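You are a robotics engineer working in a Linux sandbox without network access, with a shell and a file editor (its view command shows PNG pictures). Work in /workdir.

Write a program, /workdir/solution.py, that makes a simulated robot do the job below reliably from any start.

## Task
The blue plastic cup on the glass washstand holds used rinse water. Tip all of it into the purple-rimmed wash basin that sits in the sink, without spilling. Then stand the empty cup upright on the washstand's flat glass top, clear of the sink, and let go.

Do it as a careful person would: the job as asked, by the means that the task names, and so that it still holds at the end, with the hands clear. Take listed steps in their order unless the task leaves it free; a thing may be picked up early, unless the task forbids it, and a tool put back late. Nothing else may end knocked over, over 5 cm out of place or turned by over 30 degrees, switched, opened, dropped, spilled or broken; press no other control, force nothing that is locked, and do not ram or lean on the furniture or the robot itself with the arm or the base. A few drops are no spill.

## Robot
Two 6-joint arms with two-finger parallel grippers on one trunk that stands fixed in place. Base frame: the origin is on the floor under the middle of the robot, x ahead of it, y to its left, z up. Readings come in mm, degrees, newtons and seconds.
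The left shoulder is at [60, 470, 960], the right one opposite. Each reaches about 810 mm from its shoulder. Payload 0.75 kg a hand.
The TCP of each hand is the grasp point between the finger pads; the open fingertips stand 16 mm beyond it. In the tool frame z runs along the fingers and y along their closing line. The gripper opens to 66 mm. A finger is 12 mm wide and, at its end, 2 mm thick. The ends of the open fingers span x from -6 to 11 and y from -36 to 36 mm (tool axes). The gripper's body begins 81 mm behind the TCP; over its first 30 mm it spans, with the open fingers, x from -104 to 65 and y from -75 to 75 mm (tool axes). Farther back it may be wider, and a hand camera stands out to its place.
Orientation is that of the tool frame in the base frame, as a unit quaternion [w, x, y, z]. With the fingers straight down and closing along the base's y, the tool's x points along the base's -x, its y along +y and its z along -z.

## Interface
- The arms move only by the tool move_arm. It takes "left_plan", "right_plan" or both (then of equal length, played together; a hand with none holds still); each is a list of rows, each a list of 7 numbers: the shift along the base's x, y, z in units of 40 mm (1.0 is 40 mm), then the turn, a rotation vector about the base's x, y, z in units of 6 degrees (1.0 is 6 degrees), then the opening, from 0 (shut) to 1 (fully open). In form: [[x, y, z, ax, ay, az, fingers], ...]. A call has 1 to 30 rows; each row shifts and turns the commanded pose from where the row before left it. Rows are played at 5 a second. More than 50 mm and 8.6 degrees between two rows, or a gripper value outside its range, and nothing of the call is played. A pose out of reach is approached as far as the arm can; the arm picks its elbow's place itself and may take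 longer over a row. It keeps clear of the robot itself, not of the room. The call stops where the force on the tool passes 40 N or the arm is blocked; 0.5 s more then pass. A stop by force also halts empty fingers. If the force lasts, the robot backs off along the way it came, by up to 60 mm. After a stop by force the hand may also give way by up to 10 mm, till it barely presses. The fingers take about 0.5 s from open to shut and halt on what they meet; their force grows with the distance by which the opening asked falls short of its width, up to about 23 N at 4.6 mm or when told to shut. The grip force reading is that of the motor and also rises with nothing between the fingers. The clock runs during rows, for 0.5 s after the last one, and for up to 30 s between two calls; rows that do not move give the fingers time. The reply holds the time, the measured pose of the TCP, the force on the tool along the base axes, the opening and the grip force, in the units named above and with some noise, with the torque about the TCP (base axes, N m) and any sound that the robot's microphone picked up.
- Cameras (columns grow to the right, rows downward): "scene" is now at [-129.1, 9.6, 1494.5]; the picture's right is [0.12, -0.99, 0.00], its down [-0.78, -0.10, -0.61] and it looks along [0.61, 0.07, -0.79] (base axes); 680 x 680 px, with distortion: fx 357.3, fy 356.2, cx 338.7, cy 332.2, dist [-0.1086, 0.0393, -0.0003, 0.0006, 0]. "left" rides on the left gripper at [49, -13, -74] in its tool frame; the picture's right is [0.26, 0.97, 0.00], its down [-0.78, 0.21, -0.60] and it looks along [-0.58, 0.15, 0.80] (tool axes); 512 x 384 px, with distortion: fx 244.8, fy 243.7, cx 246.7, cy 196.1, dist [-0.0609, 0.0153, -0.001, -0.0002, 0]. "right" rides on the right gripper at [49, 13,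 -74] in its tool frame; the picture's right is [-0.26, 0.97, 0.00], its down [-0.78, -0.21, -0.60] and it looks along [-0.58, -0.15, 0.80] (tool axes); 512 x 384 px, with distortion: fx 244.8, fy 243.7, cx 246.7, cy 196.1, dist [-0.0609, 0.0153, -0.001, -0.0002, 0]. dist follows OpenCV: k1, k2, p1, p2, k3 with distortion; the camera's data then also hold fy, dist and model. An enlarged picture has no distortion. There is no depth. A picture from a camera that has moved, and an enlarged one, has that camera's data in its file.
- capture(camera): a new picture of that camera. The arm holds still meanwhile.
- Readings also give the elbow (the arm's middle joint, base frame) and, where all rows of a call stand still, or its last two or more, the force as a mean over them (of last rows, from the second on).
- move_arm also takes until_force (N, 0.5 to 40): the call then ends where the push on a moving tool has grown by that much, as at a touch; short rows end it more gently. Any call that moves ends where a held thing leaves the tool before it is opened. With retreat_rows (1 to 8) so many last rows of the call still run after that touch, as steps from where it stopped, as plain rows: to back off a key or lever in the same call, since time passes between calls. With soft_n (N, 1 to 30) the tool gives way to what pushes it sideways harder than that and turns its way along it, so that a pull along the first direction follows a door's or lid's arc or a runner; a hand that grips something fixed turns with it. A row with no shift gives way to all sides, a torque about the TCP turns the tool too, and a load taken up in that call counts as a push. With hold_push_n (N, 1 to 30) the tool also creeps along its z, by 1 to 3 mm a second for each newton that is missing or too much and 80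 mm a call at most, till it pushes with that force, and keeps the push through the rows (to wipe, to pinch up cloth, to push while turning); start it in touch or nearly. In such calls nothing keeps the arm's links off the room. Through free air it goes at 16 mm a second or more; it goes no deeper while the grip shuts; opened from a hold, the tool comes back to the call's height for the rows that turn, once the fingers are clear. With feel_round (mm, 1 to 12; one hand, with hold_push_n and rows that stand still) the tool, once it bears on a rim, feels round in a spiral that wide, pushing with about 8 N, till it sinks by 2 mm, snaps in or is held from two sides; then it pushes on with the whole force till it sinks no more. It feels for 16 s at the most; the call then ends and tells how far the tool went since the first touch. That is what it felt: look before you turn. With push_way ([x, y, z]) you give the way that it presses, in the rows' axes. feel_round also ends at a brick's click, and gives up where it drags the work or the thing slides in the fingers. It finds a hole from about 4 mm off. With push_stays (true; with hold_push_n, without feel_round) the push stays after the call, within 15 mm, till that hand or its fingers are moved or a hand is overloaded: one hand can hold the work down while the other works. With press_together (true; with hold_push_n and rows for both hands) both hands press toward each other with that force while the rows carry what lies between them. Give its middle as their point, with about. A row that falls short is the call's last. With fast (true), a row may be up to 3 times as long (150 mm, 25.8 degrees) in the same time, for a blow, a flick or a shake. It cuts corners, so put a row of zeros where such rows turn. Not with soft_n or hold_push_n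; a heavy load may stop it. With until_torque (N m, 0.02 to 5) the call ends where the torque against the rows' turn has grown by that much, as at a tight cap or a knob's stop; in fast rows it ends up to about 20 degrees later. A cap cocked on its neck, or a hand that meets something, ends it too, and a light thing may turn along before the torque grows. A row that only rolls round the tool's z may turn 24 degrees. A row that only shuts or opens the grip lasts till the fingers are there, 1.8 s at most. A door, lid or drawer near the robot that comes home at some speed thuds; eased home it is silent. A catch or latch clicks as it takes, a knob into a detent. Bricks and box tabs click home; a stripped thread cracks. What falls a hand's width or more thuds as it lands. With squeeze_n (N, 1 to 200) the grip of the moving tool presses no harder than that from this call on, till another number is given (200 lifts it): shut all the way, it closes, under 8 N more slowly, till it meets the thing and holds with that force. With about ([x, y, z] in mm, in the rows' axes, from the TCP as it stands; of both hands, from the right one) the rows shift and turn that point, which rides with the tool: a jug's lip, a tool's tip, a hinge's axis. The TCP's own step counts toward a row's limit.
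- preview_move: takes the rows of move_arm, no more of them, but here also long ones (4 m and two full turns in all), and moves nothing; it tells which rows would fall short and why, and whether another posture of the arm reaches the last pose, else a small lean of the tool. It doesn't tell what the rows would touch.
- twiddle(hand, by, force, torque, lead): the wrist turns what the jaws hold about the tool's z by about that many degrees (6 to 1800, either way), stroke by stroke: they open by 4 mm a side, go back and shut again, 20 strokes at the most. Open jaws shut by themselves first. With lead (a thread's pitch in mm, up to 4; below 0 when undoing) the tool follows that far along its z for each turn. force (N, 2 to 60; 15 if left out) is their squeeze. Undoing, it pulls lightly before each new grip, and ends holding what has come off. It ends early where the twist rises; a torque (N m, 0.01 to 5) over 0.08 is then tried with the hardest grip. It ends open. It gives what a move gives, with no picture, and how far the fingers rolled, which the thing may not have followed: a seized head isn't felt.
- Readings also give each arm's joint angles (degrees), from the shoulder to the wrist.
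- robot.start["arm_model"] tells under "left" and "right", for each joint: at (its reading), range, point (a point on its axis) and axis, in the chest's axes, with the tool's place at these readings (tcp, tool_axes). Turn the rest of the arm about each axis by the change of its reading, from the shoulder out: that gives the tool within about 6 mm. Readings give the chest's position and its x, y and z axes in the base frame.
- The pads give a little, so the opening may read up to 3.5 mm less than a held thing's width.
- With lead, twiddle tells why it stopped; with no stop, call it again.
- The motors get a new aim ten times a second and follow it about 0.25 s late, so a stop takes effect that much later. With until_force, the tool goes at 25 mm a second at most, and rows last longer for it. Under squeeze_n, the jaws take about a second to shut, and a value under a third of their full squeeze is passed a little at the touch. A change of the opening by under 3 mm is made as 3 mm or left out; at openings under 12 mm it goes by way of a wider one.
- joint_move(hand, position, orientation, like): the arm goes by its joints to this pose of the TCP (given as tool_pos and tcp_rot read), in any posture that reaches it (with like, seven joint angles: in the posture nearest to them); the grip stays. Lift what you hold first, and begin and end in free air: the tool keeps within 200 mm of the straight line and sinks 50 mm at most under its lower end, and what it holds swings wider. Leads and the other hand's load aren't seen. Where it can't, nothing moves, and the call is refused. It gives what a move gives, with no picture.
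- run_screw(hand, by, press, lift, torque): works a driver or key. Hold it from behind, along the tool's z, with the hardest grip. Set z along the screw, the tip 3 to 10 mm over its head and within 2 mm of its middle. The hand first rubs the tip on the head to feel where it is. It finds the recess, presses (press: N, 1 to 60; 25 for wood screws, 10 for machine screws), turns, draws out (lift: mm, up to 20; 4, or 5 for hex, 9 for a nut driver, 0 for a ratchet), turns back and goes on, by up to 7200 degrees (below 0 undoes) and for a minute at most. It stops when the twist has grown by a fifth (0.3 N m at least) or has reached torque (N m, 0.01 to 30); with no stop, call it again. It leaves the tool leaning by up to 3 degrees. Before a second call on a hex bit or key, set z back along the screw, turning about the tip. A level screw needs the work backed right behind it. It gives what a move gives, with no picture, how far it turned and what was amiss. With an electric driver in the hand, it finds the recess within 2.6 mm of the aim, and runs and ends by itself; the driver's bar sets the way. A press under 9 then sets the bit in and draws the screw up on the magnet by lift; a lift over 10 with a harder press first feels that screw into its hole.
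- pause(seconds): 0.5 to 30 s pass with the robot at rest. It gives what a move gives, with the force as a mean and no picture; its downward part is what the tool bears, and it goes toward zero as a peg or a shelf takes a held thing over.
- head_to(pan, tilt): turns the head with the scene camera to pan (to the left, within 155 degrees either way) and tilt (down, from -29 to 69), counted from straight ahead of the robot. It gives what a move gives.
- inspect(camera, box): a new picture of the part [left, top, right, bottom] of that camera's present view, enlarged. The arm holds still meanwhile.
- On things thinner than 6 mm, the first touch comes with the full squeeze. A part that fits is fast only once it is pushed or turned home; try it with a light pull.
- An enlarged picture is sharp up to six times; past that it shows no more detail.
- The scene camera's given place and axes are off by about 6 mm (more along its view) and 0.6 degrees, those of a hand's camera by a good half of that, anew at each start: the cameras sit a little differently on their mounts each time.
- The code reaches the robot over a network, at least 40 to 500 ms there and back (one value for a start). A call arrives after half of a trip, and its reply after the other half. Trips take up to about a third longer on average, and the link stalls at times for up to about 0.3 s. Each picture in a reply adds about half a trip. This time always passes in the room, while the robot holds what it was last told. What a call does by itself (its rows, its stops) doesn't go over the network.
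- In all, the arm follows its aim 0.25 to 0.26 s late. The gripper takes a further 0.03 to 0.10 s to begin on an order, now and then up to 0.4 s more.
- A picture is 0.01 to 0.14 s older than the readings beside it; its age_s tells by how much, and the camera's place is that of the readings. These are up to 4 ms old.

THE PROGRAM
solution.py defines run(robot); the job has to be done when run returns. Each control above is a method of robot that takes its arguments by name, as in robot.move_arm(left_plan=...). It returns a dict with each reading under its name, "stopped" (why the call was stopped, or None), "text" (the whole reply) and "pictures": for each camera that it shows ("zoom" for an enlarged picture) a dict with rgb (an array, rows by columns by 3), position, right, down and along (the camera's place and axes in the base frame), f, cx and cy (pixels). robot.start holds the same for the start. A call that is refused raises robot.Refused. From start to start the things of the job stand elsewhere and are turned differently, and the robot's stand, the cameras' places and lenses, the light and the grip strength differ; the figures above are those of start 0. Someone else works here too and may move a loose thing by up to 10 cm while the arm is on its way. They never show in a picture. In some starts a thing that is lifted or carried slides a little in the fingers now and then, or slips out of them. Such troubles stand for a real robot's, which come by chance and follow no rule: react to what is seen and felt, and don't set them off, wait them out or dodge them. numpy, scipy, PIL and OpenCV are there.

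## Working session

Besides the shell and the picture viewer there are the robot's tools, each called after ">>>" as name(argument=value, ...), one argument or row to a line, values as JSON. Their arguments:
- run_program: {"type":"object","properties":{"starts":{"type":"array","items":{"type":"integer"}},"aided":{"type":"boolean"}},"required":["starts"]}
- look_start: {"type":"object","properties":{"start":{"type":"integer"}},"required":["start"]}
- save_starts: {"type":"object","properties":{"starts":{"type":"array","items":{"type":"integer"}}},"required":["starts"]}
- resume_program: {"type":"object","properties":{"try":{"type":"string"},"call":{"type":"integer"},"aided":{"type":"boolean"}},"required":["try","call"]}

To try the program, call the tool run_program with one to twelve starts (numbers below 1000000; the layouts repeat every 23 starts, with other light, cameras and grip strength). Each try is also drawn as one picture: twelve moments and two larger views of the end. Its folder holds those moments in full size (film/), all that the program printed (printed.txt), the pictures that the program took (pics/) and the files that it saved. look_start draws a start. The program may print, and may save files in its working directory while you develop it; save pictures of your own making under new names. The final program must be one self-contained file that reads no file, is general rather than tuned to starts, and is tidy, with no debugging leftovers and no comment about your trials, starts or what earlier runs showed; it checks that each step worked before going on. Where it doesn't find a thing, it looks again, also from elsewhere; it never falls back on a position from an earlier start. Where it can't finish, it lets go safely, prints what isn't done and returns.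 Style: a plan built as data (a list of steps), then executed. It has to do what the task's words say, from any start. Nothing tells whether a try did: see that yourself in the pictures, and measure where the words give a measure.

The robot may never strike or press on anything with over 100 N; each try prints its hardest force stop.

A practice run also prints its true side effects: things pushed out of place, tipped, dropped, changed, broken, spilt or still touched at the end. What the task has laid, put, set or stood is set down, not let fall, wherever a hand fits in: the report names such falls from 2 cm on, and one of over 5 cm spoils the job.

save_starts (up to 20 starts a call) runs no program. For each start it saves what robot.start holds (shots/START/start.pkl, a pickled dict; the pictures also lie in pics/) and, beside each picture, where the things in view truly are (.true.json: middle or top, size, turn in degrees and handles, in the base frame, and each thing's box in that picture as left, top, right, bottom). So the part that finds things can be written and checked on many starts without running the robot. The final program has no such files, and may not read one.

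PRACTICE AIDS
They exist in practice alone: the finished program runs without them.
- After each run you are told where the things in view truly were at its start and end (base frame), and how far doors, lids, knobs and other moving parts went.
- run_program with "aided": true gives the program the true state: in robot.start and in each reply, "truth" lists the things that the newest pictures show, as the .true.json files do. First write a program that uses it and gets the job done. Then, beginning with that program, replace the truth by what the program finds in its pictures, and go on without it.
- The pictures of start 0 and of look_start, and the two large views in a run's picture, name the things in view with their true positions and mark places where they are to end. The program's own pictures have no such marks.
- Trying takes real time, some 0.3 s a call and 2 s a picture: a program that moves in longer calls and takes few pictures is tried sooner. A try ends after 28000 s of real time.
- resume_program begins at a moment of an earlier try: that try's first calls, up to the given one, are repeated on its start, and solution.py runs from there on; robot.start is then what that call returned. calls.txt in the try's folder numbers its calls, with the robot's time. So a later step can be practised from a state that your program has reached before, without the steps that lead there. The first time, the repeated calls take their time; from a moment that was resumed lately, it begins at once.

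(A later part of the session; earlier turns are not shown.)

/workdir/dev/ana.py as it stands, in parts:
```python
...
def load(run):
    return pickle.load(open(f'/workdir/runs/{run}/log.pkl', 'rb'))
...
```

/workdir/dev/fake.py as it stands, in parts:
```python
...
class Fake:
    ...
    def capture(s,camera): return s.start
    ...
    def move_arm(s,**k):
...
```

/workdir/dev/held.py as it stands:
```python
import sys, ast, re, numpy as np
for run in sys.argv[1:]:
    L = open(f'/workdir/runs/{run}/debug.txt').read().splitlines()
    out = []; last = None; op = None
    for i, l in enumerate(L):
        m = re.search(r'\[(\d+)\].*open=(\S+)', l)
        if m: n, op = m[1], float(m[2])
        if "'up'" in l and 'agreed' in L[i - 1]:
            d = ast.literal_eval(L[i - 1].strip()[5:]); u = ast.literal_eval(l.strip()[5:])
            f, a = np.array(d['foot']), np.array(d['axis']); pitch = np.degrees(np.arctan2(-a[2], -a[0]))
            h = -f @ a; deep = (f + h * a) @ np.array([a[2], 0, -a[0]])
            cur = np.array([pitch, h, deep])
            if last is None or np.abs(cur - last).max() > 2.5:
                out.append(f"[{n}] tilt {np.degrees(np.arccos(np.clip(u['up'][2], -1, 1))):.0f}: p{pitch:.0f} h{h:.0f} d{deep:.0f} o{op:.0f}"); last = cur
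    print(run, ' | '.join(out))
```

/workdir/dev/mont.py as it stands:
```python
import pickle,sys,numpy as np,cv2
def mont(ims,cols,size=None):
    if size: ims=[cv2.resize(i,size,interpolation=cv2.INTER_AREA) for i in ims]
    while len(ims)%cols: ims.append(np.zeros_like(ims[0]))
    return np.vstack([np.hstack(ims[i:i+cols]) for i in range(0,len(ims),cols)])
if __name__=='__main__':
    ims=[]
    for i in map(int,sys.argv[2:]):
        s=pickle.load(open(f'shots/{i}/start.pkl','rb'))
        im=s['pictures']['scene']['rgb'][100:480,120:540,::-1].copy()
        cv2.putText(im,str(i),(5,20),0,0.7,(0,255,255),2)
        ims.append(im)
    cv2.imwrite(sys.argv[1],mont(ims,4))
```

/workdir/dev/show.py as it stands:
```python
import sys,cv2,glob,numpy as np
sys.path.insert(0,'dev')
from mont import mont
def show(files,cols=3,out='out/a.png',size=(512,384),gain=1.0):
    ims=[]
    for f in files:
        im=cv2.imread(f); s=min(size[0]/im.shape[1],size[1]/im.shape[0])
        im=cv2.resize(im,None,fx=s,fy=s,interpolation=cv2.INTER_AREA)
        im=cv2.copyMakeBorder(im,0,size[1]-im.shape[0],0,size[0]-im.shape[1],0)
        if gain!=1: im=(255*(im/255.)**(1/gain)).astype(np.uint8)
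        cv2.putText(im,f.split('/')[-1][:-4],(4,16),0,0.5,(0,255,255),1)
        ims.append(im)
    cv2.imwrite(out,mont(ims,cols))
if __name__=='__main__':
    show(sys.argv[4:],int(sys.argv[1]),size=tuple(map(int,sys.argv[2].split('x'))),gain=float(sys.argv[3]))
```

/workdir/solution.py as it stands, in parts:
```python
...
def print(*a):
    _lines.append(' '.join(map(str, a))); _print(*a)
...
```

>>> run_program(
  starts=[113,114,112,117,118,119,120,121],
)

```text
start 113: the program ran to its end; ended at 139 s after 113 calls; force stops 0; side effects: beaker tipped; spilled 55 ml or g; something was spilt; picture: runs/015_start113/film.png
truly, at the start (base frame, mm): plastic cup middle [363.0, 323.0, 930.0], turned 16.0 degrees; purple-rimmed wash basin middle [486.0, 107.0, 846.0], turned -42.0 degrees; amber glass washstand middle [512.0, 113.0, 490.0], turned -45.0 degrees; wiping rag middle [507.0, 383.0, 896.0], its own corners [[447.0, 468.0, 881.0], [431.0, 391.0, 890.0], [551.0, 327.0, 887.0], [537.0, 367.0, 883.0]], 38% lying open; animal print curtain middle [590.0, 324.0, 1465.0], its own corners [[341.0, 540.0, 1137.0], [836.0, 89.0, 1131.0], [849.0, 62.0, 1800.0], [356.0, 554.0, 1800.0]], 5% lying open; mixer lever middle [711.0, 174.0, 998.0], turned to -0.0 degrees (shut 0.0, open 28.0); mixer collar middle [715.0, 184.0, 979.0], turned to 50.2 degrees (shut -60.0, open 60.0)
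truly, at the end (base frame, mm): plastic cup middle [358.0, 345.0, 913.0], turned 47.0 degrees; purple-rimmed wash basin middle [486.0, 107.0, 846.0], turned -42.0 degrees; amber glass washstand middle [512.0, 113.0, 490.0], turned -45.0 degrees; wiping rag middle [507.0, 383.0, 896.0], its own corners [[447.0, 468.0, 881.0], [431.0, 391.0, 890.0], [551.0, 327.0, 887.0], [537.0, 367.0, 883.0]], 38% lying open
truly, parts that move: mixer lever turns from 0 (shut) to 28 (open) degrees: -0 at the start, -0 to -0 on the way, -0 at the end; mixer collar turns from -60 (shut) to 60 (open) degrees: 50.2 at the start, 50.2 to 50.2 on the way, 50.2 at the end; low wall tap lever turns from 0 (shut) to 80 (open) degrees: 0 at the start, 0 to 0 on the way, 0 at the end
Could not lift the cup: the arm did not get there (stopped in row 8 (left hand): the held thing left the tool; the commanded pose is now the measured one).
Could not right the cup: the cup is not in the hand.
Could not find the cup and the basin: no view shows the basin and the cup standing on the washstand.
Could not find the cup and the basin: no view shows the basin and the cup standing on the washstand.
Could not find the cup and the basin: no view shows the basin and the cup standing on the washstand.
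Could not find the cup and the basin: no view shows the basin and the cup standing on the washstand.
Could not find the cup and the basin: no view shows the basin and the cup standing on the washstand.
Not done: the cup has not been emptied into the basin; the cup has not been seen upright on the glass, clear of the sink.

start 114: the program ran to its end; ended at 145 s after 73 calls; force stops 0; side effects: none; picture: runs/015_start114/film.png
truly, at the start (base frame, mm): plastic cup middle [419.0, 332.0, 930.0], turned -44.0 degrees; purple-rimmed wash basin middle [522.0, 72.0, 846.0], turned -42.0 degrees; amber glass washstand middle [548.0, 77.0, 490.0], turned -45.0 degrees; wiping rag middle [542.0, 347.0, 896.0], its own corners [[482.0, 432.0, 881.0], [467.0, 356.0, 890.0], [586.0, 291.0, 887.0], [573.0, 332.0, 883.0]], 38% lying open
truly, at the end (base frame, mm): plastic cup middle [422.0, 331.0, 930.0], turned -38.0 degrees; purple-rimmed wash basin middle [522.0, 72.0, 846.0], turned -42.0 degrees; amber glass washstand middle [548.0, 77.0, 490.0], turned -45.0 degrees; wiping rag middle [542.0, 347.0, 896.0], its own corners [[482.0, 432.0, 881.0], [467.0, 356.0, 890.0], [586.0, 291.0, 887.0], [573.0, 332.0, 883.0]], 38% lying open
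truly, parts that move: mixer collar turns from -60 (shut) to 60 (open) degrees: 50.2 at the start, 50.2 to 50.2 on the way, 50.2 at the end; mixer lever turns from 0 (shut) to 28 (open) degrees: -0 at the start, -0 to -0 on the way, -0 at the end; low wall tap lever turns from 0 (shut) to 80 (open) degrees: 0 at the start, 0 to 0 on the way, 0 at the end
Done: the water is in the basin, and the empty cup stands on the glass.

start 112: the program ran to its end; ended at 77 s after 67 calls; force stops 0; side effects: beaker is still touched; curtain is still touched; picture: runs/015_start112/film.png
truly, at the start (base frame, mm): plastic cup middle [358.0, 371.0, 930.0], turned 57.0 degrees; purple-rimmed wash basin middle [486.0, 107.0, 846.0], turned -42.0 degrees; amber glass washstand middle [512.0, 113.0, 490.0], turned -45.0 degrees; wiping rag middle [507.0, 383.0, 896.0], its own corners [[447.0, 468.0, 881.0], [431.0, 391.0, 890.0], [551.0, 327.0, 887.0], [537.0, 367.0, 883.0]], 38% lying open; animal print curtain middle [591.0, 324.0, 1465.0], its own corners [[355.0, 524.0, 1135.0], [836.0, 88.0, 1131.0], [849.0, 62.0, 1800.0], [356.0, 554.0, 1800.0]], 5% lying open
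truly, at the end (base frame, mm): plastic cup middle [367.0, 435.0, 1132.0], turned 81.0 degrees; purple-rimmed wash basin middle [486.0, 107.0, 846.0], turned -42.0 degrees; amber glass washstand middle [512.0, 113.0, 490.0], turned -45.0 degrees; wiping rag middle [507.0, 383.0, 896.0], its own corners [[447.0, 468.0, 881.0], [431.0, 391.0, 890.0], [551.0, 327.0, 887.0], [537.0, 367.0, 883.0]], 38% lying open; animal print curtain middle [590.0, 325.0, 1465.0], its own corners [[341.0, 543.0, 1136.0], [836.0, 88.0, 1131.0], [849.0, 62.0, 1800.0], [356.0, 554.0, 1800.0]], 5% lying open
truly, parts that move: mixer lever turns from 0 (shut) to 28 (open) degrees: -0 at the start, -0 to -0 on the way, -0 at the end; mixer collar turns from -60 (shut) to 60 (open) degrees: 50.2 at the start, 50.2 to 50.2 on the way, 50.2 at the end; low wall tap lever turns from 0 (shut) to 80 (open) degrees: 0 at the start, 0 to 0 on the way, 0 at the end
Could not lift the cup: the hand's camera does not show how the cup sits.
Could not right the cup: the hand's camera does not show how the cup sits.
Could not right the cup: the hand's camera does not show how the cup sits.
Could not right the cup: the hand's camera does not show how the cup sits.
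Could not right the cup: the hand's camera does not show how the cup sits.
Could not right the cup: the hand's camera does not show how the cup sits.
Could not right the cup: the hand's camera does not show how the cup sits.
Not done: the cup has not been emptied into the basin; the cup has not been seen upright on the glass, clear of the sink.

start 117: the program ran to its end; ended at 133 s after 77 calls; force stops 0; side effects: none; picture: runs/015_start117/film.png
truly, at the start (base frame, mm): plastic cup middle [402.0, 318.0, 930.0], turned -36.0 degrees; purple-rimmed wash basin middle [522.0, 72.0, 846.0], turned -42.0 degrees; amber glass washstand middle [548.0, 77.0, 490.0], turned -45.0 degrees; wiping rag middle [542.0, 347.0, 896.0], its own corners [[482.0, 432.0, 881.0], [467.0, 356.0, 890.0], [586.0, 291.0, 887.0], [573.0, 332.0, 883.0]], 38% lying open; animal print curtain middle [625.0, 289.0, 1465.0], its own corners [[377.0, 504.0, 1137.0], [871.0, 53.0, 1131.0], [885.0, 26.0, 1800.0], [392.0, 519.0, 1800.0]], 5% lying open
truly, at the end (base frame, mm): plastic cup middle [401.0, 316.0, 930.0], turned -37.0 degrees; purple-rimmed wash basin middle [522.0, 72.0, 846.0], turned -42.0 degrees; amber glass washstand middle [548.0, 77.0, 490.0], turned -45.0 degrees; wiping rag middle [542.0, 347.0, 896.0], its own corners [[482.0, 432.0, 881.0], [467.0, 356.0, 890.0], [586.0, 291.0, 887.0], [573.0, 332.0, 883.0]], 38% lying open; animal print curtain middle [625.0, 289.0, 1465.0], its own corners [[377.0, 504.0, 1137.0], [871.0, 53.0, 1131.0], [885.0, 26.0, 1800.0], [392.0, 519.0, 1800.0]], 5% lying open
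truly, parts that move: mixer collar turns from -60 (shut) to 60 (open) degrees: 50.2 at the start, 50.2 to 50.2 on the way, 50.2 at the end; mixer lever turns from 0 (shut) to 28 (open) degrees: -0 at the start, -0 to -0 on the way, -0 at the end; low wall tap lever turns from 0 (shut) to 80 (open) degrees: 0 at the start, 0 to 0 on the way, 0 at the end
Done: the water is in the basin, and the empty cup stands on the glass.

start 118: the program ran to its end; ended at 141 s after 73 calls; force stops 0; side effects: none; picture: runs/015_start118/film.png
truly, at the start (base frame, mm): plastic cup middle [378.0, 371.0, 930.0], turned -49.0 degrees; purple-rimmed wash basin middle [486.0, 107.0, 846.0], turned -42.0 degrees; amber glass washstand middle [512.0, 113.0, 490.0], turned -45.0 degrees; wiping rag middle [507.0, 383.0, 896.0], its own corners [[447.0, 468.0, 881.0], [431.0, 391.0, 890.0], [551.0, 327.0, 887.0], [537.0, 367.0, 883.0]], 38% lying open; animal print curtain middle [590.0, 324.0, 1465.0], its own corners [[341.0, 540.0, 1137.0], [836.0, 89.0, 1131.0], [849.0, 62.0, 1800.0], [356.0, 554.0, 1800.0]], 5% lying open
truly, at the end (base frame, mm): plastic cup middle [379.0, 368.0, 930.0], turned -54.0 degrees; purple-rimmed wash basin middle [486.0, 107.0, 846.0], turned -42.0 degrees; amber glass washstand middle [512.0, 113.0, 490.0], turned -45.0 degrees; wiping rag middle [507.0, 383.0, 896.0], its own corners [[447.0, 468.0, 881.0], [431.0, 391.0, 890.0], [551.0, 327.0, 887.0], [537.0, 367.0, 883.0]], 38% lying open; animal print curtain middle [590.0, 324.0, 1465.0], its own corners [[341.0, 540.0, 1137.0], [836.0, 89.0, 1131.0], [849.0, 62.0, 1800.0], [356.0, 554.0, 1800.0]], 5% lying open
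truly, parts that move: mixer lever turns from 0 (shut) to 28 (open) degrees: -0 at the start, -0 to -0 on the way, -0 at the end; mixer collar turns from -60 (shut) to 60 (open) degrees: 50.2 at the start, 50.2 to 50.2 on the way, 50.2 at the end; low wall tap lever turns from 0 (shut) to 80 (open) degrees: 0 at the start, 0 to 0 on the way, 0 at the end
Done: the water is in the basin, and the empty cup stands on the glass.

start 119: the program ran to its end; ended at 144 s after 74 calls; force stops 0; side effects: none; picture: runs/015_start119/film.png
truly, at the start (base frame, mm): plastic cup middle [342.0, 332.0, 930.0], turned 87.0 degrees; purple-rimmed wash basin middle [486.0, 107.0, 846.0], turned -42.0 degrees; amber glass washstand middle [512.0, 113.0, 490.0], turned -45.0 degrees; wiping rag middle [507.0, 383.0, 896.0], its own corners [[447.0, 468.0, 881.0], [431.0, 391.0, 890.0], [551.0, 327.0, 887.0], [537.0, 367.0, 883.0]], 38% lying open; animal print curtain middle [590.0, 324.0, 1465.0], its own corners [[341.0, 540.0, 1137.0], [836.0, 89.0, 1131.0], [849.0, 62.0, 1800.0], [356.0, 554.0, 1800.0]], 5% lying open; mixer lever middle [711.0, 174.0, 998.0], turned to -0.0 degrees (shut 0.0, open 28.0); mixer collar middle [715.0, 184.0, 979.0], turned to 50.2 degrees (shut -60.0, open 60.0)
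truly, at the end (base frame, mm): plastic cup middle [363.0, 340.0, 930.0], turned 91.0 degrees; purple-rimmed wash basin middle [486.0, 107.0, 846.0], turned -42.0 degrees; amber glass washstand middle [512.0, 113.0, 490.0], turned -45.0 degrees; wiping rag middle [507.0, 383.0, 896.0], its own corners [[447.0, 468.0, 881.0], [431.0, 391.0, 890.0], [551.0, 327.0, 887.0], [537.0, 367.0, 883.0]], 38% lying open; animal print curtain middle [590.0, 324.0, 1465.0], its own corners [[341.0, 540.0, 1137.0], [836.0, 89.0, 1131.0], [849.0, 62.0, 1800.0], [356.0, 554.0, 1800.0]], 5% lying open; mixer lever middle [711.0, 174.0, 998.0], turned to -0.0 degrees (shut 0.0, open 28.0); mixer collar middle [715.0, 184.0, 979.0], turned to 50.2 degrees (shut -60.0, open 60.0)
truly, parts that move: mixer lever turns from 0 (shut) to 28 (open) degrees: -0 at the start, -0 to -0 on the way, -0 at the end; mixer collar turns from -60 (shut) to 60 (open) degrees: 50.2 at the start, 50.2 to 50.2 on the way, 50.2 at the end; low wall tap lever turns from 0 (shut) to 80 (open) degrees: 0 at the start, 0 to 0 on the way, 0 at the end
Done: the water is in the basin, and the empty cup stands on the glass.

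start 120: the program ran to its end; ended at 145 s after 73 calls; force stops 0; side effects: none; picture: runs/015_start120/film.png
truly, at the start (base frame, mm): plastic cup middle [394.0, 301.0, 930.0], turned 98.0 degrees; purple-rimmed wash basin middle [557.0, 107.0, 846.0], turned -42.0 degrees; amber glass washstand middle [583.0, 113.0, 490.0], turned -45.0 degrees; wiping rag middle [577.0, 383.0, 896.0], its own corners [[518.0, 468.0, 881.0], [502.0, 391.0, 890.0], [621.0, 327.0, 887.0], [608.0, 367.0, 883.0]], 38% lying open
truly, at the end (base frame, mm): plastic cup middle [433.0, 344.0, 930.0], turned 106.0 degrees; purple-rimmed wash basin middle [557.0, 107.0, 846.0], turned -42.0 degrees; amber glass washstand middle [583.0, 113.0, 490.0], turned -45.0 degrees; wiping rag middle [577.0, 383.0, 896.0], its own corners [[518.0, 468.0, 881.0], [502.0, 391.0, 890.0], [621.0, 327.0, 887.0], [608.0, 367.0, 883.0]], 38% lying open; animal print curtain middle [660.0, 324.0, 1465.0], its own corners [[412.0, 540.0, 1137.0], [906.0, 89.0, 1131.0], [920.0, 62.0, 1800.0], [427.0, 554.0, 1800.0]], 5% lying open
truly, parts that move: mixer lever turns from 0 (shut) to 28 (open) degrees: -0 at the start, -0 to -0 on the way, -0 at the end; mixer collar turns from -60 (shut) to 60 (open) degrees: 50.2 at the start, 50.2 to 50.2 on the way, 50.2 at the end; low wall tap lever turns from 0 (shut) to 80 (open) degrees: 0 at the start, 0 to 0 on the way, 0 at the end
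Done: the water is in the basin, and the empty cup stands on the glass.

start 121: the program ran to its end; ended at 134 s after 76 calls; force stops 0; side effects: none; picture: runs/015_start121/film.png
truly, at the start (base frame, mm): plastic cup middle [366.0, 354.0, 930.0], turned 40.0 degrees; purple-rimmed wash basin middle [486.0, 107.0, 846.0], turned -42.0 degrees; amber glass washstand middle [512.0, 113.0, 490.0], turned -45.0 degrees; wiping rag middle [507.0, 383.0, 896.0], its own corners [[447.0, 468.0, 881.0], [431.0, 391.0, 890.0], [551.0, 327.0, 887.0], [537.0, 367.0, 883.0]], 38% lying open; animal print curtain middle [590.0, 324.0, 1465.0], its own corners [[341.0, 540.0, 1137.0], [836.0, 89.0, 1131.0], [849.0, 62.0, 1800.0], [356.0, 554.0, 1800.0]], 5% lying open
truly, at the end (base frame, mm): plastic cup middle [367.0, 359.0, 930.0], turned 40.0 degrees; purple-rimmed wash basin middle [486.0, 107.0, 846.0], turned -42.0 degrees; amber glass washstand middle [512.0, 113.0, 490.0], turned -45.0 degrees; wiping rag middle [507.0, 383.0, 896.0], its own corners [[447.0, 468.0, 881.0], [431.0, 391.0, 890.0], [551.0, 327.0, 887.0], [537.0, 367.0, 883.0]], 38% lying open; animal print curtain middle [590.0, 324.0, 1465.0], its own corners [[341.0, 540.0, 1137.0], [836.0, 89.0, 1131.0], [849.0, 62.0, 1800.0], [356.0, 554.0, 1800.0]], 5% lying open
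truly, parts that move: mixer lever turns from 0 (shut) to 28 (open) degrees: -0 at the start, -0 to -0 on the way, -0 at the end; mixer collar turns from -60 (shut) to 60 (open) degrees: 50.2 at the start, 50.2 to 50.2 on the way, 50.2 at the end; low wall tap lever turns from 0 (shut) to 80 (open) degrees: 0 at the start, 0 to 0 on the way, 0 at the end
Done: the water is in the basin, and the empty cup stands on the glass.
```

```bash
cd /workdir && python3 dev/brief.py 015_start113 | cut -c1-160 | sed -n 18,40p; grep -n '\[2[2-6]\]' runs/015_start113/debug.txt | cut -c1-300; python3 dev/brief.py 015_start112 | cut -c1-160 | sed -n 18,80p; ls runs/015_start112/pics | tr '\n' ' '
```

```text
[15] left ag0.91 lk0.90 tool[24.1 -1.2 64] cost 0.3 [-1.4 -0.5 0.3 2.2 -1.6 3.5 364 323]
[16] t=24.9 r4 o65.9  at[337 344 940] miss[0.8 -0.1 0.8]
[17] left ag0.95 lk0.89 tool[25.6 -0.3 64] cost 0.1 [-1.4 -0.6 0.3 2.2 -1.6 3.5 364 323]
[18] t=27.4 r7 o65.9  at[347 336 929] miss[-0.5 0.7 -0.9]
[19] left ag0.89 lk0.85 tool[23.8 0.1 47] cost 0.2 [-1.4 -0.5 0.3 2.2 -1.6 3.5 364 323]
[20] t=29.7 r6 o65.9  at[356 329 924] miss[0.2 -0.7 1.7]
[21] left ag0.91 lk0.80 tool[27.5 0.7 34] cost 0.1 [-1.4 -0.5 0.3 2.2 -1.6 3.5 364 323]
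[22] t=31.9 r6 o65.9  at[364 324 913] miss[-0.5 0.8 -0.8]
[23] left ag1.00 lk0.80 tool[24.6 -0.1 20.2] cost 0.1 [-1.4 -0.4 0.3 2.2 -1.6 3.5 364 323]
[24] t=34.6 r7 o60.2 
[25] left ag0.97 lk0.97 tool[25.5 0.0 19.4] cup[365 322 931] tilt 0
[26] t=38.0 r10 o0.0 stopped in row 8 (left hand): the held thing left the tool; the commanded pose is now the measured one
Could not lift the cup: the arm did not get there (stopped in row 8 (left hand): the held thing left the tool; the commanded pose is now the measured one).
Could not right the cup: the cup is not in the hand.
[27] t=39.8 r4 o65.9 
[28] t=42.1 r8 o65.9  at[365 324 1031] miss[-0.3 1.3 1.0]
[29] scene
[30] scene
[31] t=47.3 r18 o65.9  at[221 430 1149] miss[1.1 -0.0 2.3]
[32] t=49.6 r8 o65.9  at[218 -431 1160] miss[-1.5 -1.3 1.0]
[33] scene
[34] head_to {pan: 25.7, tilt: 53.5
[35] scene
47:    [22] t=31.9 rows=6 pos=[370.4, 327.0, 916.9] q=[14.0, -12.1, 0.0, 152.1, 119.7, 21.5, -129.7] F=[-11.7, 3.0, 2.9] open=65.9 grip=0.0  
49:    [23] capture {'camera': 'left'} 
52:    [24] t=34.6 rows=7 pos=[371.7, 325.8, 917.9] q=[14.4, -11.9, 0.0, 151.9, 121.6, 21.4, -131.2] F=[-4.5, 3.3, -0.1] open=60.2 grip=28.0  
53:    [25] capture {'camera': 'left'} 
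56:    [26] t=38.0 rows=10 pos=[367.2, 323.7, 976.3] q=[14.8, -23.3, 0.0, 145.7, 67.9, 20.0, -74.2] F=[-3.6, -1.7, 0.7] open=0.0 grip=25.7 stopped in row 8 (left hand): the held thing left the tool; the commanded pose is now the measured one 
[15] left ag0.85 lk0.83 tool[26.1 1.0 64] cost 0.3 [-1.2 -0.3 0.2 2.3 -0.8 -0.7 357 370]
[16] t=22.8 r7 o66.0  at[339 380 929] miss[-0.2 -0.4 -0.6]
[17] left ag0.94 lk0.82 tool[25.0 0.5 47] cost 0.1 [-1.2 -0.3 0.2 2.3 -0.8 -0.8 357 370]
[18] t=24.8 r6 o66.0  at[348 375 922] miss[-0.7 -0.6 0.2]
[19] left ag0.94 lk0.83 tool[26.0 1.4 33] cost 0.2 [-1.2 -0.3 0.3 2.3 -0.8 -0.8 357 370]
[20] t=26.4 r4 o66.0  at[349 377 922] miss[1.1 1.1 0.8]
[21] left ag0.91 lk0.82 tool[26.7 -1.4 34] cost 0.1 [-1.2 -0.3 0.3 2.3 -0.8 -0.8 357 371]
[22] t=28.0 r4 o66.0  at[349 376 922] miss[0.3 0.3 0.2]
[23] left ag0.90 lk0.83 tool[27.0 -0.3 34] cost 0.0 [-1.2 -0.3 0.3 2.3 -0.8 -0.8 357 371]
[24] t=29.9 r6 o66.0  at[356 371 912] miss[-0.8 -0.2 -0.8]
[25] left ag0.90 lk0.85 tool[24.9 0.8 20.2] cost 0.1 [-1.3 -0.2 0.3 2.3 -0.8 -0.8 357 371]
[26] t=32.1 r7 o60.5 
[27] left ag0.97 lk0.97 tool[24.9 -0.3 19.8] cup[357 370 931] tilt 0
[28] t=36.1 r11 o65.1  at[355 370 981] miss[-1.8 -0.4 -1.7]
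[29] left ag0.65 lk0.23 tool[41 -1.7 32]
[30] left ag0.63 lk0.24 tool[43 -1.7 34]
Could not lift the cup: the hands camera does not show how the cup sits.
[31] left ag0.65 lk0.28 tool[42 -1.8 32]
[32] left ag0.64 lk0.27 tool[46 -1.7 37]
Could not right the cup: the hands camera does not show how the cup sits.
[33] left ag0.66 lk0.23 tool[42 -1.7 33]
[34] left ag0.64 lk0.27 tool[40 -1.7 30]
Could not right the cup: the hands camera does not show how the cup sits.
[35] left ag0.67 lk0.22 tool[42 -1.7 33]
[36] left ag0.64 lk0.26 tool[46 -1.7 38]
Could not right the cup: the hands camera does not show how the cup sits.
[37] left ag0.65 lk0.31 tool[42 -1.8 32]
[38] left ag0.63 lk0.23 tool[42 -1.6 30]
Could not right the cup: the hands camera does not show how the cup sits.
[39] left ag0.64 lk0.29 tool[46 -1.6 37]
[40] left ag0.65 lk0.23 tool[46 -1.6 37]
Could not right the cup: the hands camera does not show how the cup sits.
[41] left ag0.64 lk0.23 tool[42 -1.5 29.4]
[42] left ag0.67 lk0.28 tool[45 -1.6 35]
Could not right the cup: the hands camera does not show how the cup sits.
[43] left ag0.62 lk0.28 tool[47 -1.8 38]
[44] left ag0.64 lk0.22 tool[45 -1.8 37] cup[356 370 999] tilt 0
[45] t=46.3 r4 o65.1  at[357 370 985] miss[1.6 -0.5 2.0]
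[46] left ag0.66 lk0.27 tool[42 -1.7 33]
[47] left ag0.65 lk0.28 tool[41 -1.6 32] cup[357 369 1003] tilt 0
[48] scene
      merit=35.99 cross=20.60 bend=-22.00 foot=[332 313 880] own=[-262 38 880]
[49] t=50.2 r8 o65.1  at[332 315 983] miss[0.3 1.4 -2.0]
[50] left ag0.75 lk0.27 tool[43 -1.8 33] cup[325 319 978] tilt 8
[51] t=53.0 r8 o65.1  at[338 308 962] miss[-0.6 0.5 0.8]
[52] left ag0.79 lk0.76 tool[42 -1.9 33] cup[331 313 959] tilt 0
[53] t=55.7 r7 o65.1  at[340 305 947] miss[1.7 -2.0 4.4]
[54] t=57.1 r4 o65.1  at[341 305 947] miss[0.4 -0.1 2.5]
[55] t=58.5 r4 o65.1  at[341 305 947] miss[0.7 -0.3 2.5]
[56] t=59.9 r4 o65.1  at[341 305 947] miss[0.1 -0.1 0.0]
[57] left ag0.78 lk0.77 tool[44 -2.0 32] cup[334 310 944] tilt 0
      touched=1.00 foot=[334 310 894] lean=0.27 gap=13.37
[58] t=62.3 r5 o66.0 
[59] left ag0.95 lk0.73 tool[52 -2.0 44] cost 0.3 [-1.3 -0.5 0.4 2.3 -0.9 -0.9 336 309]
[60] t=63.9 r4 o66.0  at[341 304 948] miss[-0.0 0.1 -0.5]
[61] left ag0.97 lk0.75 tool[52 -2.1 44] cost 0.2 [-1.2 -0.5 0.4 2.3 -0.9 -0.9 336 309]
[62] t=65.5 r4 o66.0  at[340 303 947] miss[-0.2 0.4 -0.5]
[63] left ag0.92 lk0.73 tool[51 -2.0 44] cost 0.3 [-1.2 -0.6 0.5 2.3 -1.0 -0.9 336 308]
[64] t=67.2 r4 o66.0  at[339 302 948] miss[-0.3 -0.5 0.2]
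[65] t=71.1 r17 o66.0  at[293 346 993] miss[-0.8 0.8 -3.4]
[66] t=73.1 r7 o66.0  at[293 347 1030] miss[-0.2 1.1 -0.5]
[67] t=77.3 r18 o66.0  at[378 436 1148] miss[1.6 -0.9 2.1]
Not done: the cup has not been emptied into the basin; the cup has not been seen upright on the glass, clear of the sink.
000_left.json 000_left.png 000_right.json 000_right.png 000_scene.json 000_scene.png 001_scene.json 001_scene.png 003_scene.json 003_scene.png 004_left.json 004_left.png 006_left.json 006_left.png 009_left.json 009_left.png 010_scene.json 010_scene.png 011_zoom.json 011_zoom.png 015_left.json 015_left.png 017_left.json 017_left.png 019_left.json 019_left.png 022_left.json 022_left.png 024_left.json 024_left.png 026_left.json 026_left.png 029_left.json 029_left.png 031_left.json 031_left.png 034_left.json 034_left.png 035_left.json 035_left.png 036_left.json 036_left.png 037_left.json 037_left.png 038_left.json 038_left.png 039_left.json 039_left.png 040_left.json 040_left.png 041_left.json 041_left.png 042_left.json 042_left.png 043_left.json 043_left.png 044_left.json 044_left.png 046_left.json 046_left.png 047_left.json 047_left.png 048_left.json 048_left.png 049_left.json 049_left.png 050_left.json 050_left.png 052_left.json 052_left.png 053_left.json 053_left.png 055_scene.json 055_scene.png 057_left.json 057_left.png 060_left.json 060_left.png 066_left.json 066_left.png 068_left.json 068_left.png 071_left.json 071_left.png 073_left.json 073_left.png 
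```

View /workdir/runs/015_start113/film.png

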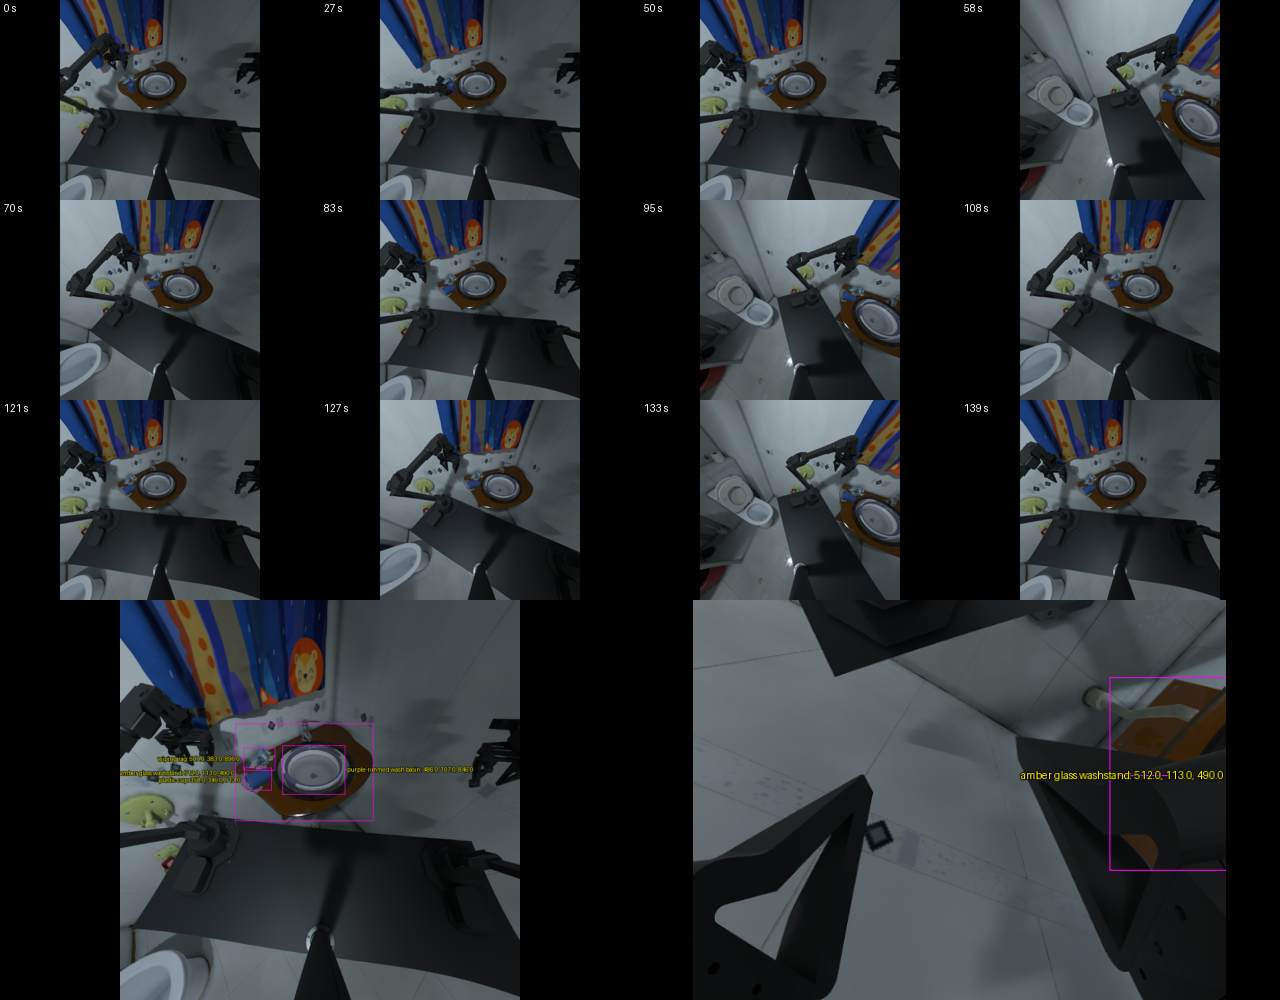

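```bash
cd /workdir && python3 dev/held.py 015_start114 015_start117 015_start118 015_start119 015_start120 015_start121; P=runs/015_start112/pics; python3 dev/show.py 3 512x384 1.4 $P/031_left.png $P/034_left.png $P/057_left.png $P/060_left.png $P/066_left.png $P/068_left.png
```

```text
015_start114 [22] tilt 0: p38 h34 d-2 o60 | [36] tilt 94: p37 h33 d-4 o60 | [46] tilt 0: p35 h30 d-5 o58
015_start117 [26] tilt 0: p38 h34 d-1 o61 | [31] tilt 0: p41 h33 d-0 o60 | [55] tilt 0: p43 h30 d-0 o59 | [65] tilt 0: p42 h26 d1 o59
015_start118 [22] tilt 0: p38 h34 d-2 o60 | [28] tilt 0: p33 h30 d-6 o59 | [50] tilt 0: p31 h25 d-9 o57
015_start119 [24] tilt 0: p38 h34 d-2 o60 | [26] tilt 0: p38 h33 d-5 o60 | [29] tilt 8: p33 h30 d-9 o58 | [47] tilt 0: p34 h22 d-11 o56
015_start120 [22] tilt 0: p38 h34 d1 o61
015_start121 [26] tilt 0: p38 h33 d-1 o60 | [33] tilt 24: p38 h29 d-5 o59
```

View /workdir/out/a.png

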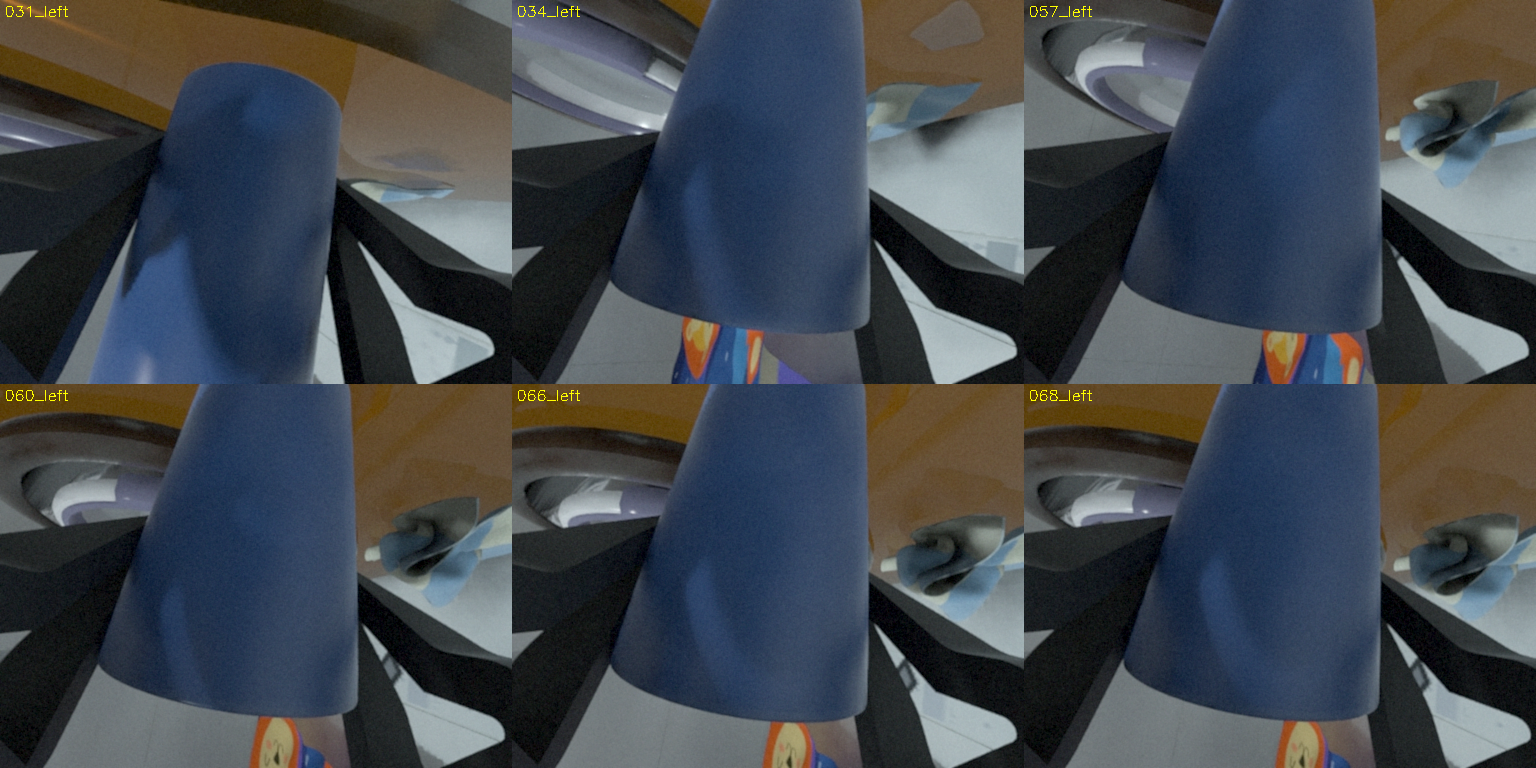

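```bash
cd /workdir && cp solution.py out/sol_015.py && python3 - <<'EOF'
import sys; sys.path.insert(0,'dev')
from ana import *
for run, n in (('015_start113', 26), ('015_start112', 28), ('013_start113', 24), ('014_start114', 24), ('015_start120', 24)):
    start, log = load(run)
    name, k, rep = log[n - 1]
    print(run, name, np.round(k['left_plan'], 2)[:, 2] * 40); print(rep['text'][:900] if run == '015_start113' else [l for l in rep['text'].splitlines() if 'left' in l and ('force' in l or 'open' in l) or 'sound' in l])
EOF
sed -n 20,32p runs/015_start113/calls.txt | cut -c1-200
```

```text
015_start113 move_arm [10.4  6.4  8.8 10.4 11.2 10.4  8.8  6.   2.4  0. ]
time: 38.0
left_tool_pos: [367.2, 323.7, 976.3]
left_tcp_rot: [0.406, 0.239, 0.865, -0.171]
left_force: [-3.6, -1.7, 0.7]
left_ft_torque: [0.22, -0.19, 0.29]
left_opening: 0.0
left_finger_force: 25.7
left_joint angles: [14.8, -23.3, 0.0, 145.7, 67.9, 20.0, -74.2]
left_elbow: [-1.9, 486.1, 1258.9]
right_tool_pos: [300.7, -470.1, 1158.5]
right_tcp_rot: [-0.004, 0.0, 1.0, 0.001]
right_force: [-0.6, 0.7, 0.1]
right_ft_torque: [0.02, -0.03, -0.04]
right_opening: 65.9
right_finger_force: 0.1
right_joint angles: [-0.1, -19.2, 0.0, 90.7, 0.1, 109.0, -0.1]
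right_elbow: [18.0, -469.9, 1263.1]
left joints allow a turn about the tool's z of: [100.0, -250.0]
chest position: [0.0, 0.1, 960.0]
chest axes: [[1.0, 0.0, 0.0], [0.0, 1.0, 0.0], [0.0, 0.0, 1.0]]
head pan, tilt: [5.7, 53.5]
stopped in row 8 (left hand): the held thing left the tool; the commanded pose is now the measured one
015_start112 move_arm [ 8.8  5.2  8.   9.6 10.4 10.   9.2  7.6  5.2  2.   0. ]
['left_force: [2.4, 0.4, -8.8]', 'left_opening: 65.1', 'left_finger_force: 32.9']
013_start113 move_arm [10.   6.4  8.8 10.4 10.8 10.4  8.8  6.   2.4  0. ]
['left_force: [0.1, -3.8, -10.1]', 'left_opening: 61.6', 'left_finger_force: 32.7']
014_start114 move_arm [12.8  8.  11.6 13.2 13.2 11.6  8.   3.2  0. ]
['left_force: [3.3, 1.0, -9.0]', 'left_opening: 62.0', 'left_finger_force: 30.5']
015_start120 move_arm [12.   8.  11.6 13.2 13.2 11.2  8.   3.2  0. ]
['left_force: [1.5, -4.8, -9.2]', 'left_opening: 61.4', 'left_finger_force: 32.1']
20 29.7 s move_arm
21 29.9 s capture
22 31.9 s move_arm
23 32.1 s capture
24 34.6 s move_arm
25 34.8 s capture
26 38.0 s move_arm
27 39.8 s move_arm
28 42.1 s move_arm
29 42.3 s capture
30 42.7 s capture
31 47.3 s move_arm
32 49.6 s move_arm
```

```bash
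cd /workdir && cat > solution.py <<'EOF'
import numpy as np, cv2
def run(robot):
    ims = []
    for dz in [10.4, 6.4, 8.8, 10.4, 11.2, 10.4, 8.8, 6.0, 2.4, 0]:
        r = robot.move_arm(left_plan=[[0, 0, dz / 40, 0, 0, 0, 0]])
        c = robot.capture(camera='left')
        t = [o for o in c.get('truth', []) if o['name'] == 'plastic cup']
        print(r['time'], r['left_tool_pos'], r['left_opening'], r['left_finger_force'], r['left_force'], r['stopped'], [(o['centre'], o['tilt']) for o in t])
EOF
```

```text
(no output)
```

>>> resume_program(
  try="015_start113",
  call=25,
  aided=true,
)

```text
start 113: the program ran to its end; ended at 47 s after 20 calls; force stops 0; side effects: beaker tipped; spilled 36 ml or g; something was spilt; picture: runs/016_start113/film.png
truly, at the start (base frame, mm): plastic cup middle [363.0, 323.0, 930.0], turned 16.0 degrees; purple-rimmed wash basin middle [486.0, 107.0, 846.0], turned -42.0 degrees; amber glass washstand middle [512.0, 113.0, 490.0], turned -45.0 degrees; wiping rag middle [507.0, 383.0, 896.0], its own corners [[447.0, 468.0, 881.0], [431.0, 391.0, 890.0], [551.0, 327.0, 887.0], [537.0, 367.0, 883.0]], 38% lying open; animal print curtain middle [590.0, 324.0, 1465.0], its own corners [[341.0, 540.0, 1137.0], [836.0, 89.0, 1131.0], [849.0, 62.0, 1800.0], [356.0, 554.0, 1800.0]], 5% lying open; mixer lever middle [711.0, 174.0, 998.0], turned to -0.0 degrees (shut 0.0, open 28.0); mixer collar middle [715.0, 184.0, 979.0], turned to 50.2 degrees (shut -60.0, open 60.0)
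truly, at the end (base frame, mm): plastic cup middle [359.0, 345.0, 913.0], turned 52.0 degrees; purple-rimmed wash basin middle [486.0, 107.0, 846.0], turned -42.0 degrees; amber glass washstand middle [512.0, 113.0, 490.0], turned -45.0 degrees; wiping rag middle [507.0, 383.0, 896.0], its own corners [[447.0, 468.0, 881.0], [431.0, 391.0, 890.0], [551.0, 327.0, 887.0], [537.0, 367.0, 883.0]], 38% lying open; mixer lever middle [711.0, 174.0, 998.0], turned to -0.0 degrees (shut 0.0, open 28.0)
truly, parts that move: mixer lever turns from 0 (shut) to 28 (open) degrees: -0 at the start, -0 to -0 on the way, -0 at the end; mixer collar turns from -60 (shut) to 60 (open) degrees: 50.2 at the start, 50.2 to 50.2 on the way, 50.2 at the end; low wall tap lever turns from 0 (shut) to 80 (open) degrees: 0 at the start, 0 to 0 on the way, 0 at the end
36.0 [369.0, 326.5, 918.1] 60.2 27.5 [0.6, 4.0, -10.2] None [([362.0, 323.0, 931.0], 1)]
37.0 [369.5, 325.4, 924.8] 60.2 28.2 [0.5, 1.5, -9.8] None [([363.0, 322.0, 938.0], 1)]
38.2 [368.9, 326.0, 932.1] 60.2 27.4 [1.2, 1.7, -9.8] None [([363.0, 323.0, 946.0], 1)]
39.6 [370.9, 325.6, 944.1] 61.8 31.5 [2.6, -0.1, -5.2] None [([355.0, 330.0, 925.0], 71)]
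40.7 [370.5, 325.5, 953.7] 61.6 33.1 [0.1, 0.2, -7.6] None [([357.0, 330.0, 936.0], 71)]
41.8 [371.2, 325.6, 965.6] 61.8 0.0 [-0.2, -2.0, -6.0] None [([347.0, 333.0, 916.0], 85)]
43.2 [372.0, 324.6, 969.2] 0.0 25.9 [-3.8, -1.8, 1.4] stopped in row 1 (left hand): the held thing left the tool; the commanded pose is now the measured one [([359.0, 345.0, 913.0], 85)]
44.3 [370.0, 325.6, 966.0] 0.0 26.1 [-1.7, -2.5, -8.0] None [([359.0, 345.0, 913.0], 85)]
45.5 [369.9, 326.2, 967.5] 0.0 25.8 [0.4, -0.9, -8.3] None [([359.0, 345.0, 913.0], 85)]
46.6 [369.8, 325.7, 968.2] 0.0 26.2 [0.5, -2.8, -7.7] None [([359.0, 345.0, 913.0], 85)]
```

```bash
cd /workdir && ls runs/016_start113/pics | tr '\n' ' '; python3 dev/show.py 3 512x384 1.4 $(ls runs/016_start113/pics/*_left.png | tail -10 | head -9)
```

```text
031_left.json 031_left.png 033_left.json 033_left.png 035_left.json 035_left.png 037_left.json 037_left.png 039_left.json 039_left.png 042_left.json 042_left.png 044_left.json 044_left.png 046_left.json 046_left.png 048_left.json 048_left.png 051_left.json 051_left.png 053_left.json 053_left.png 
```

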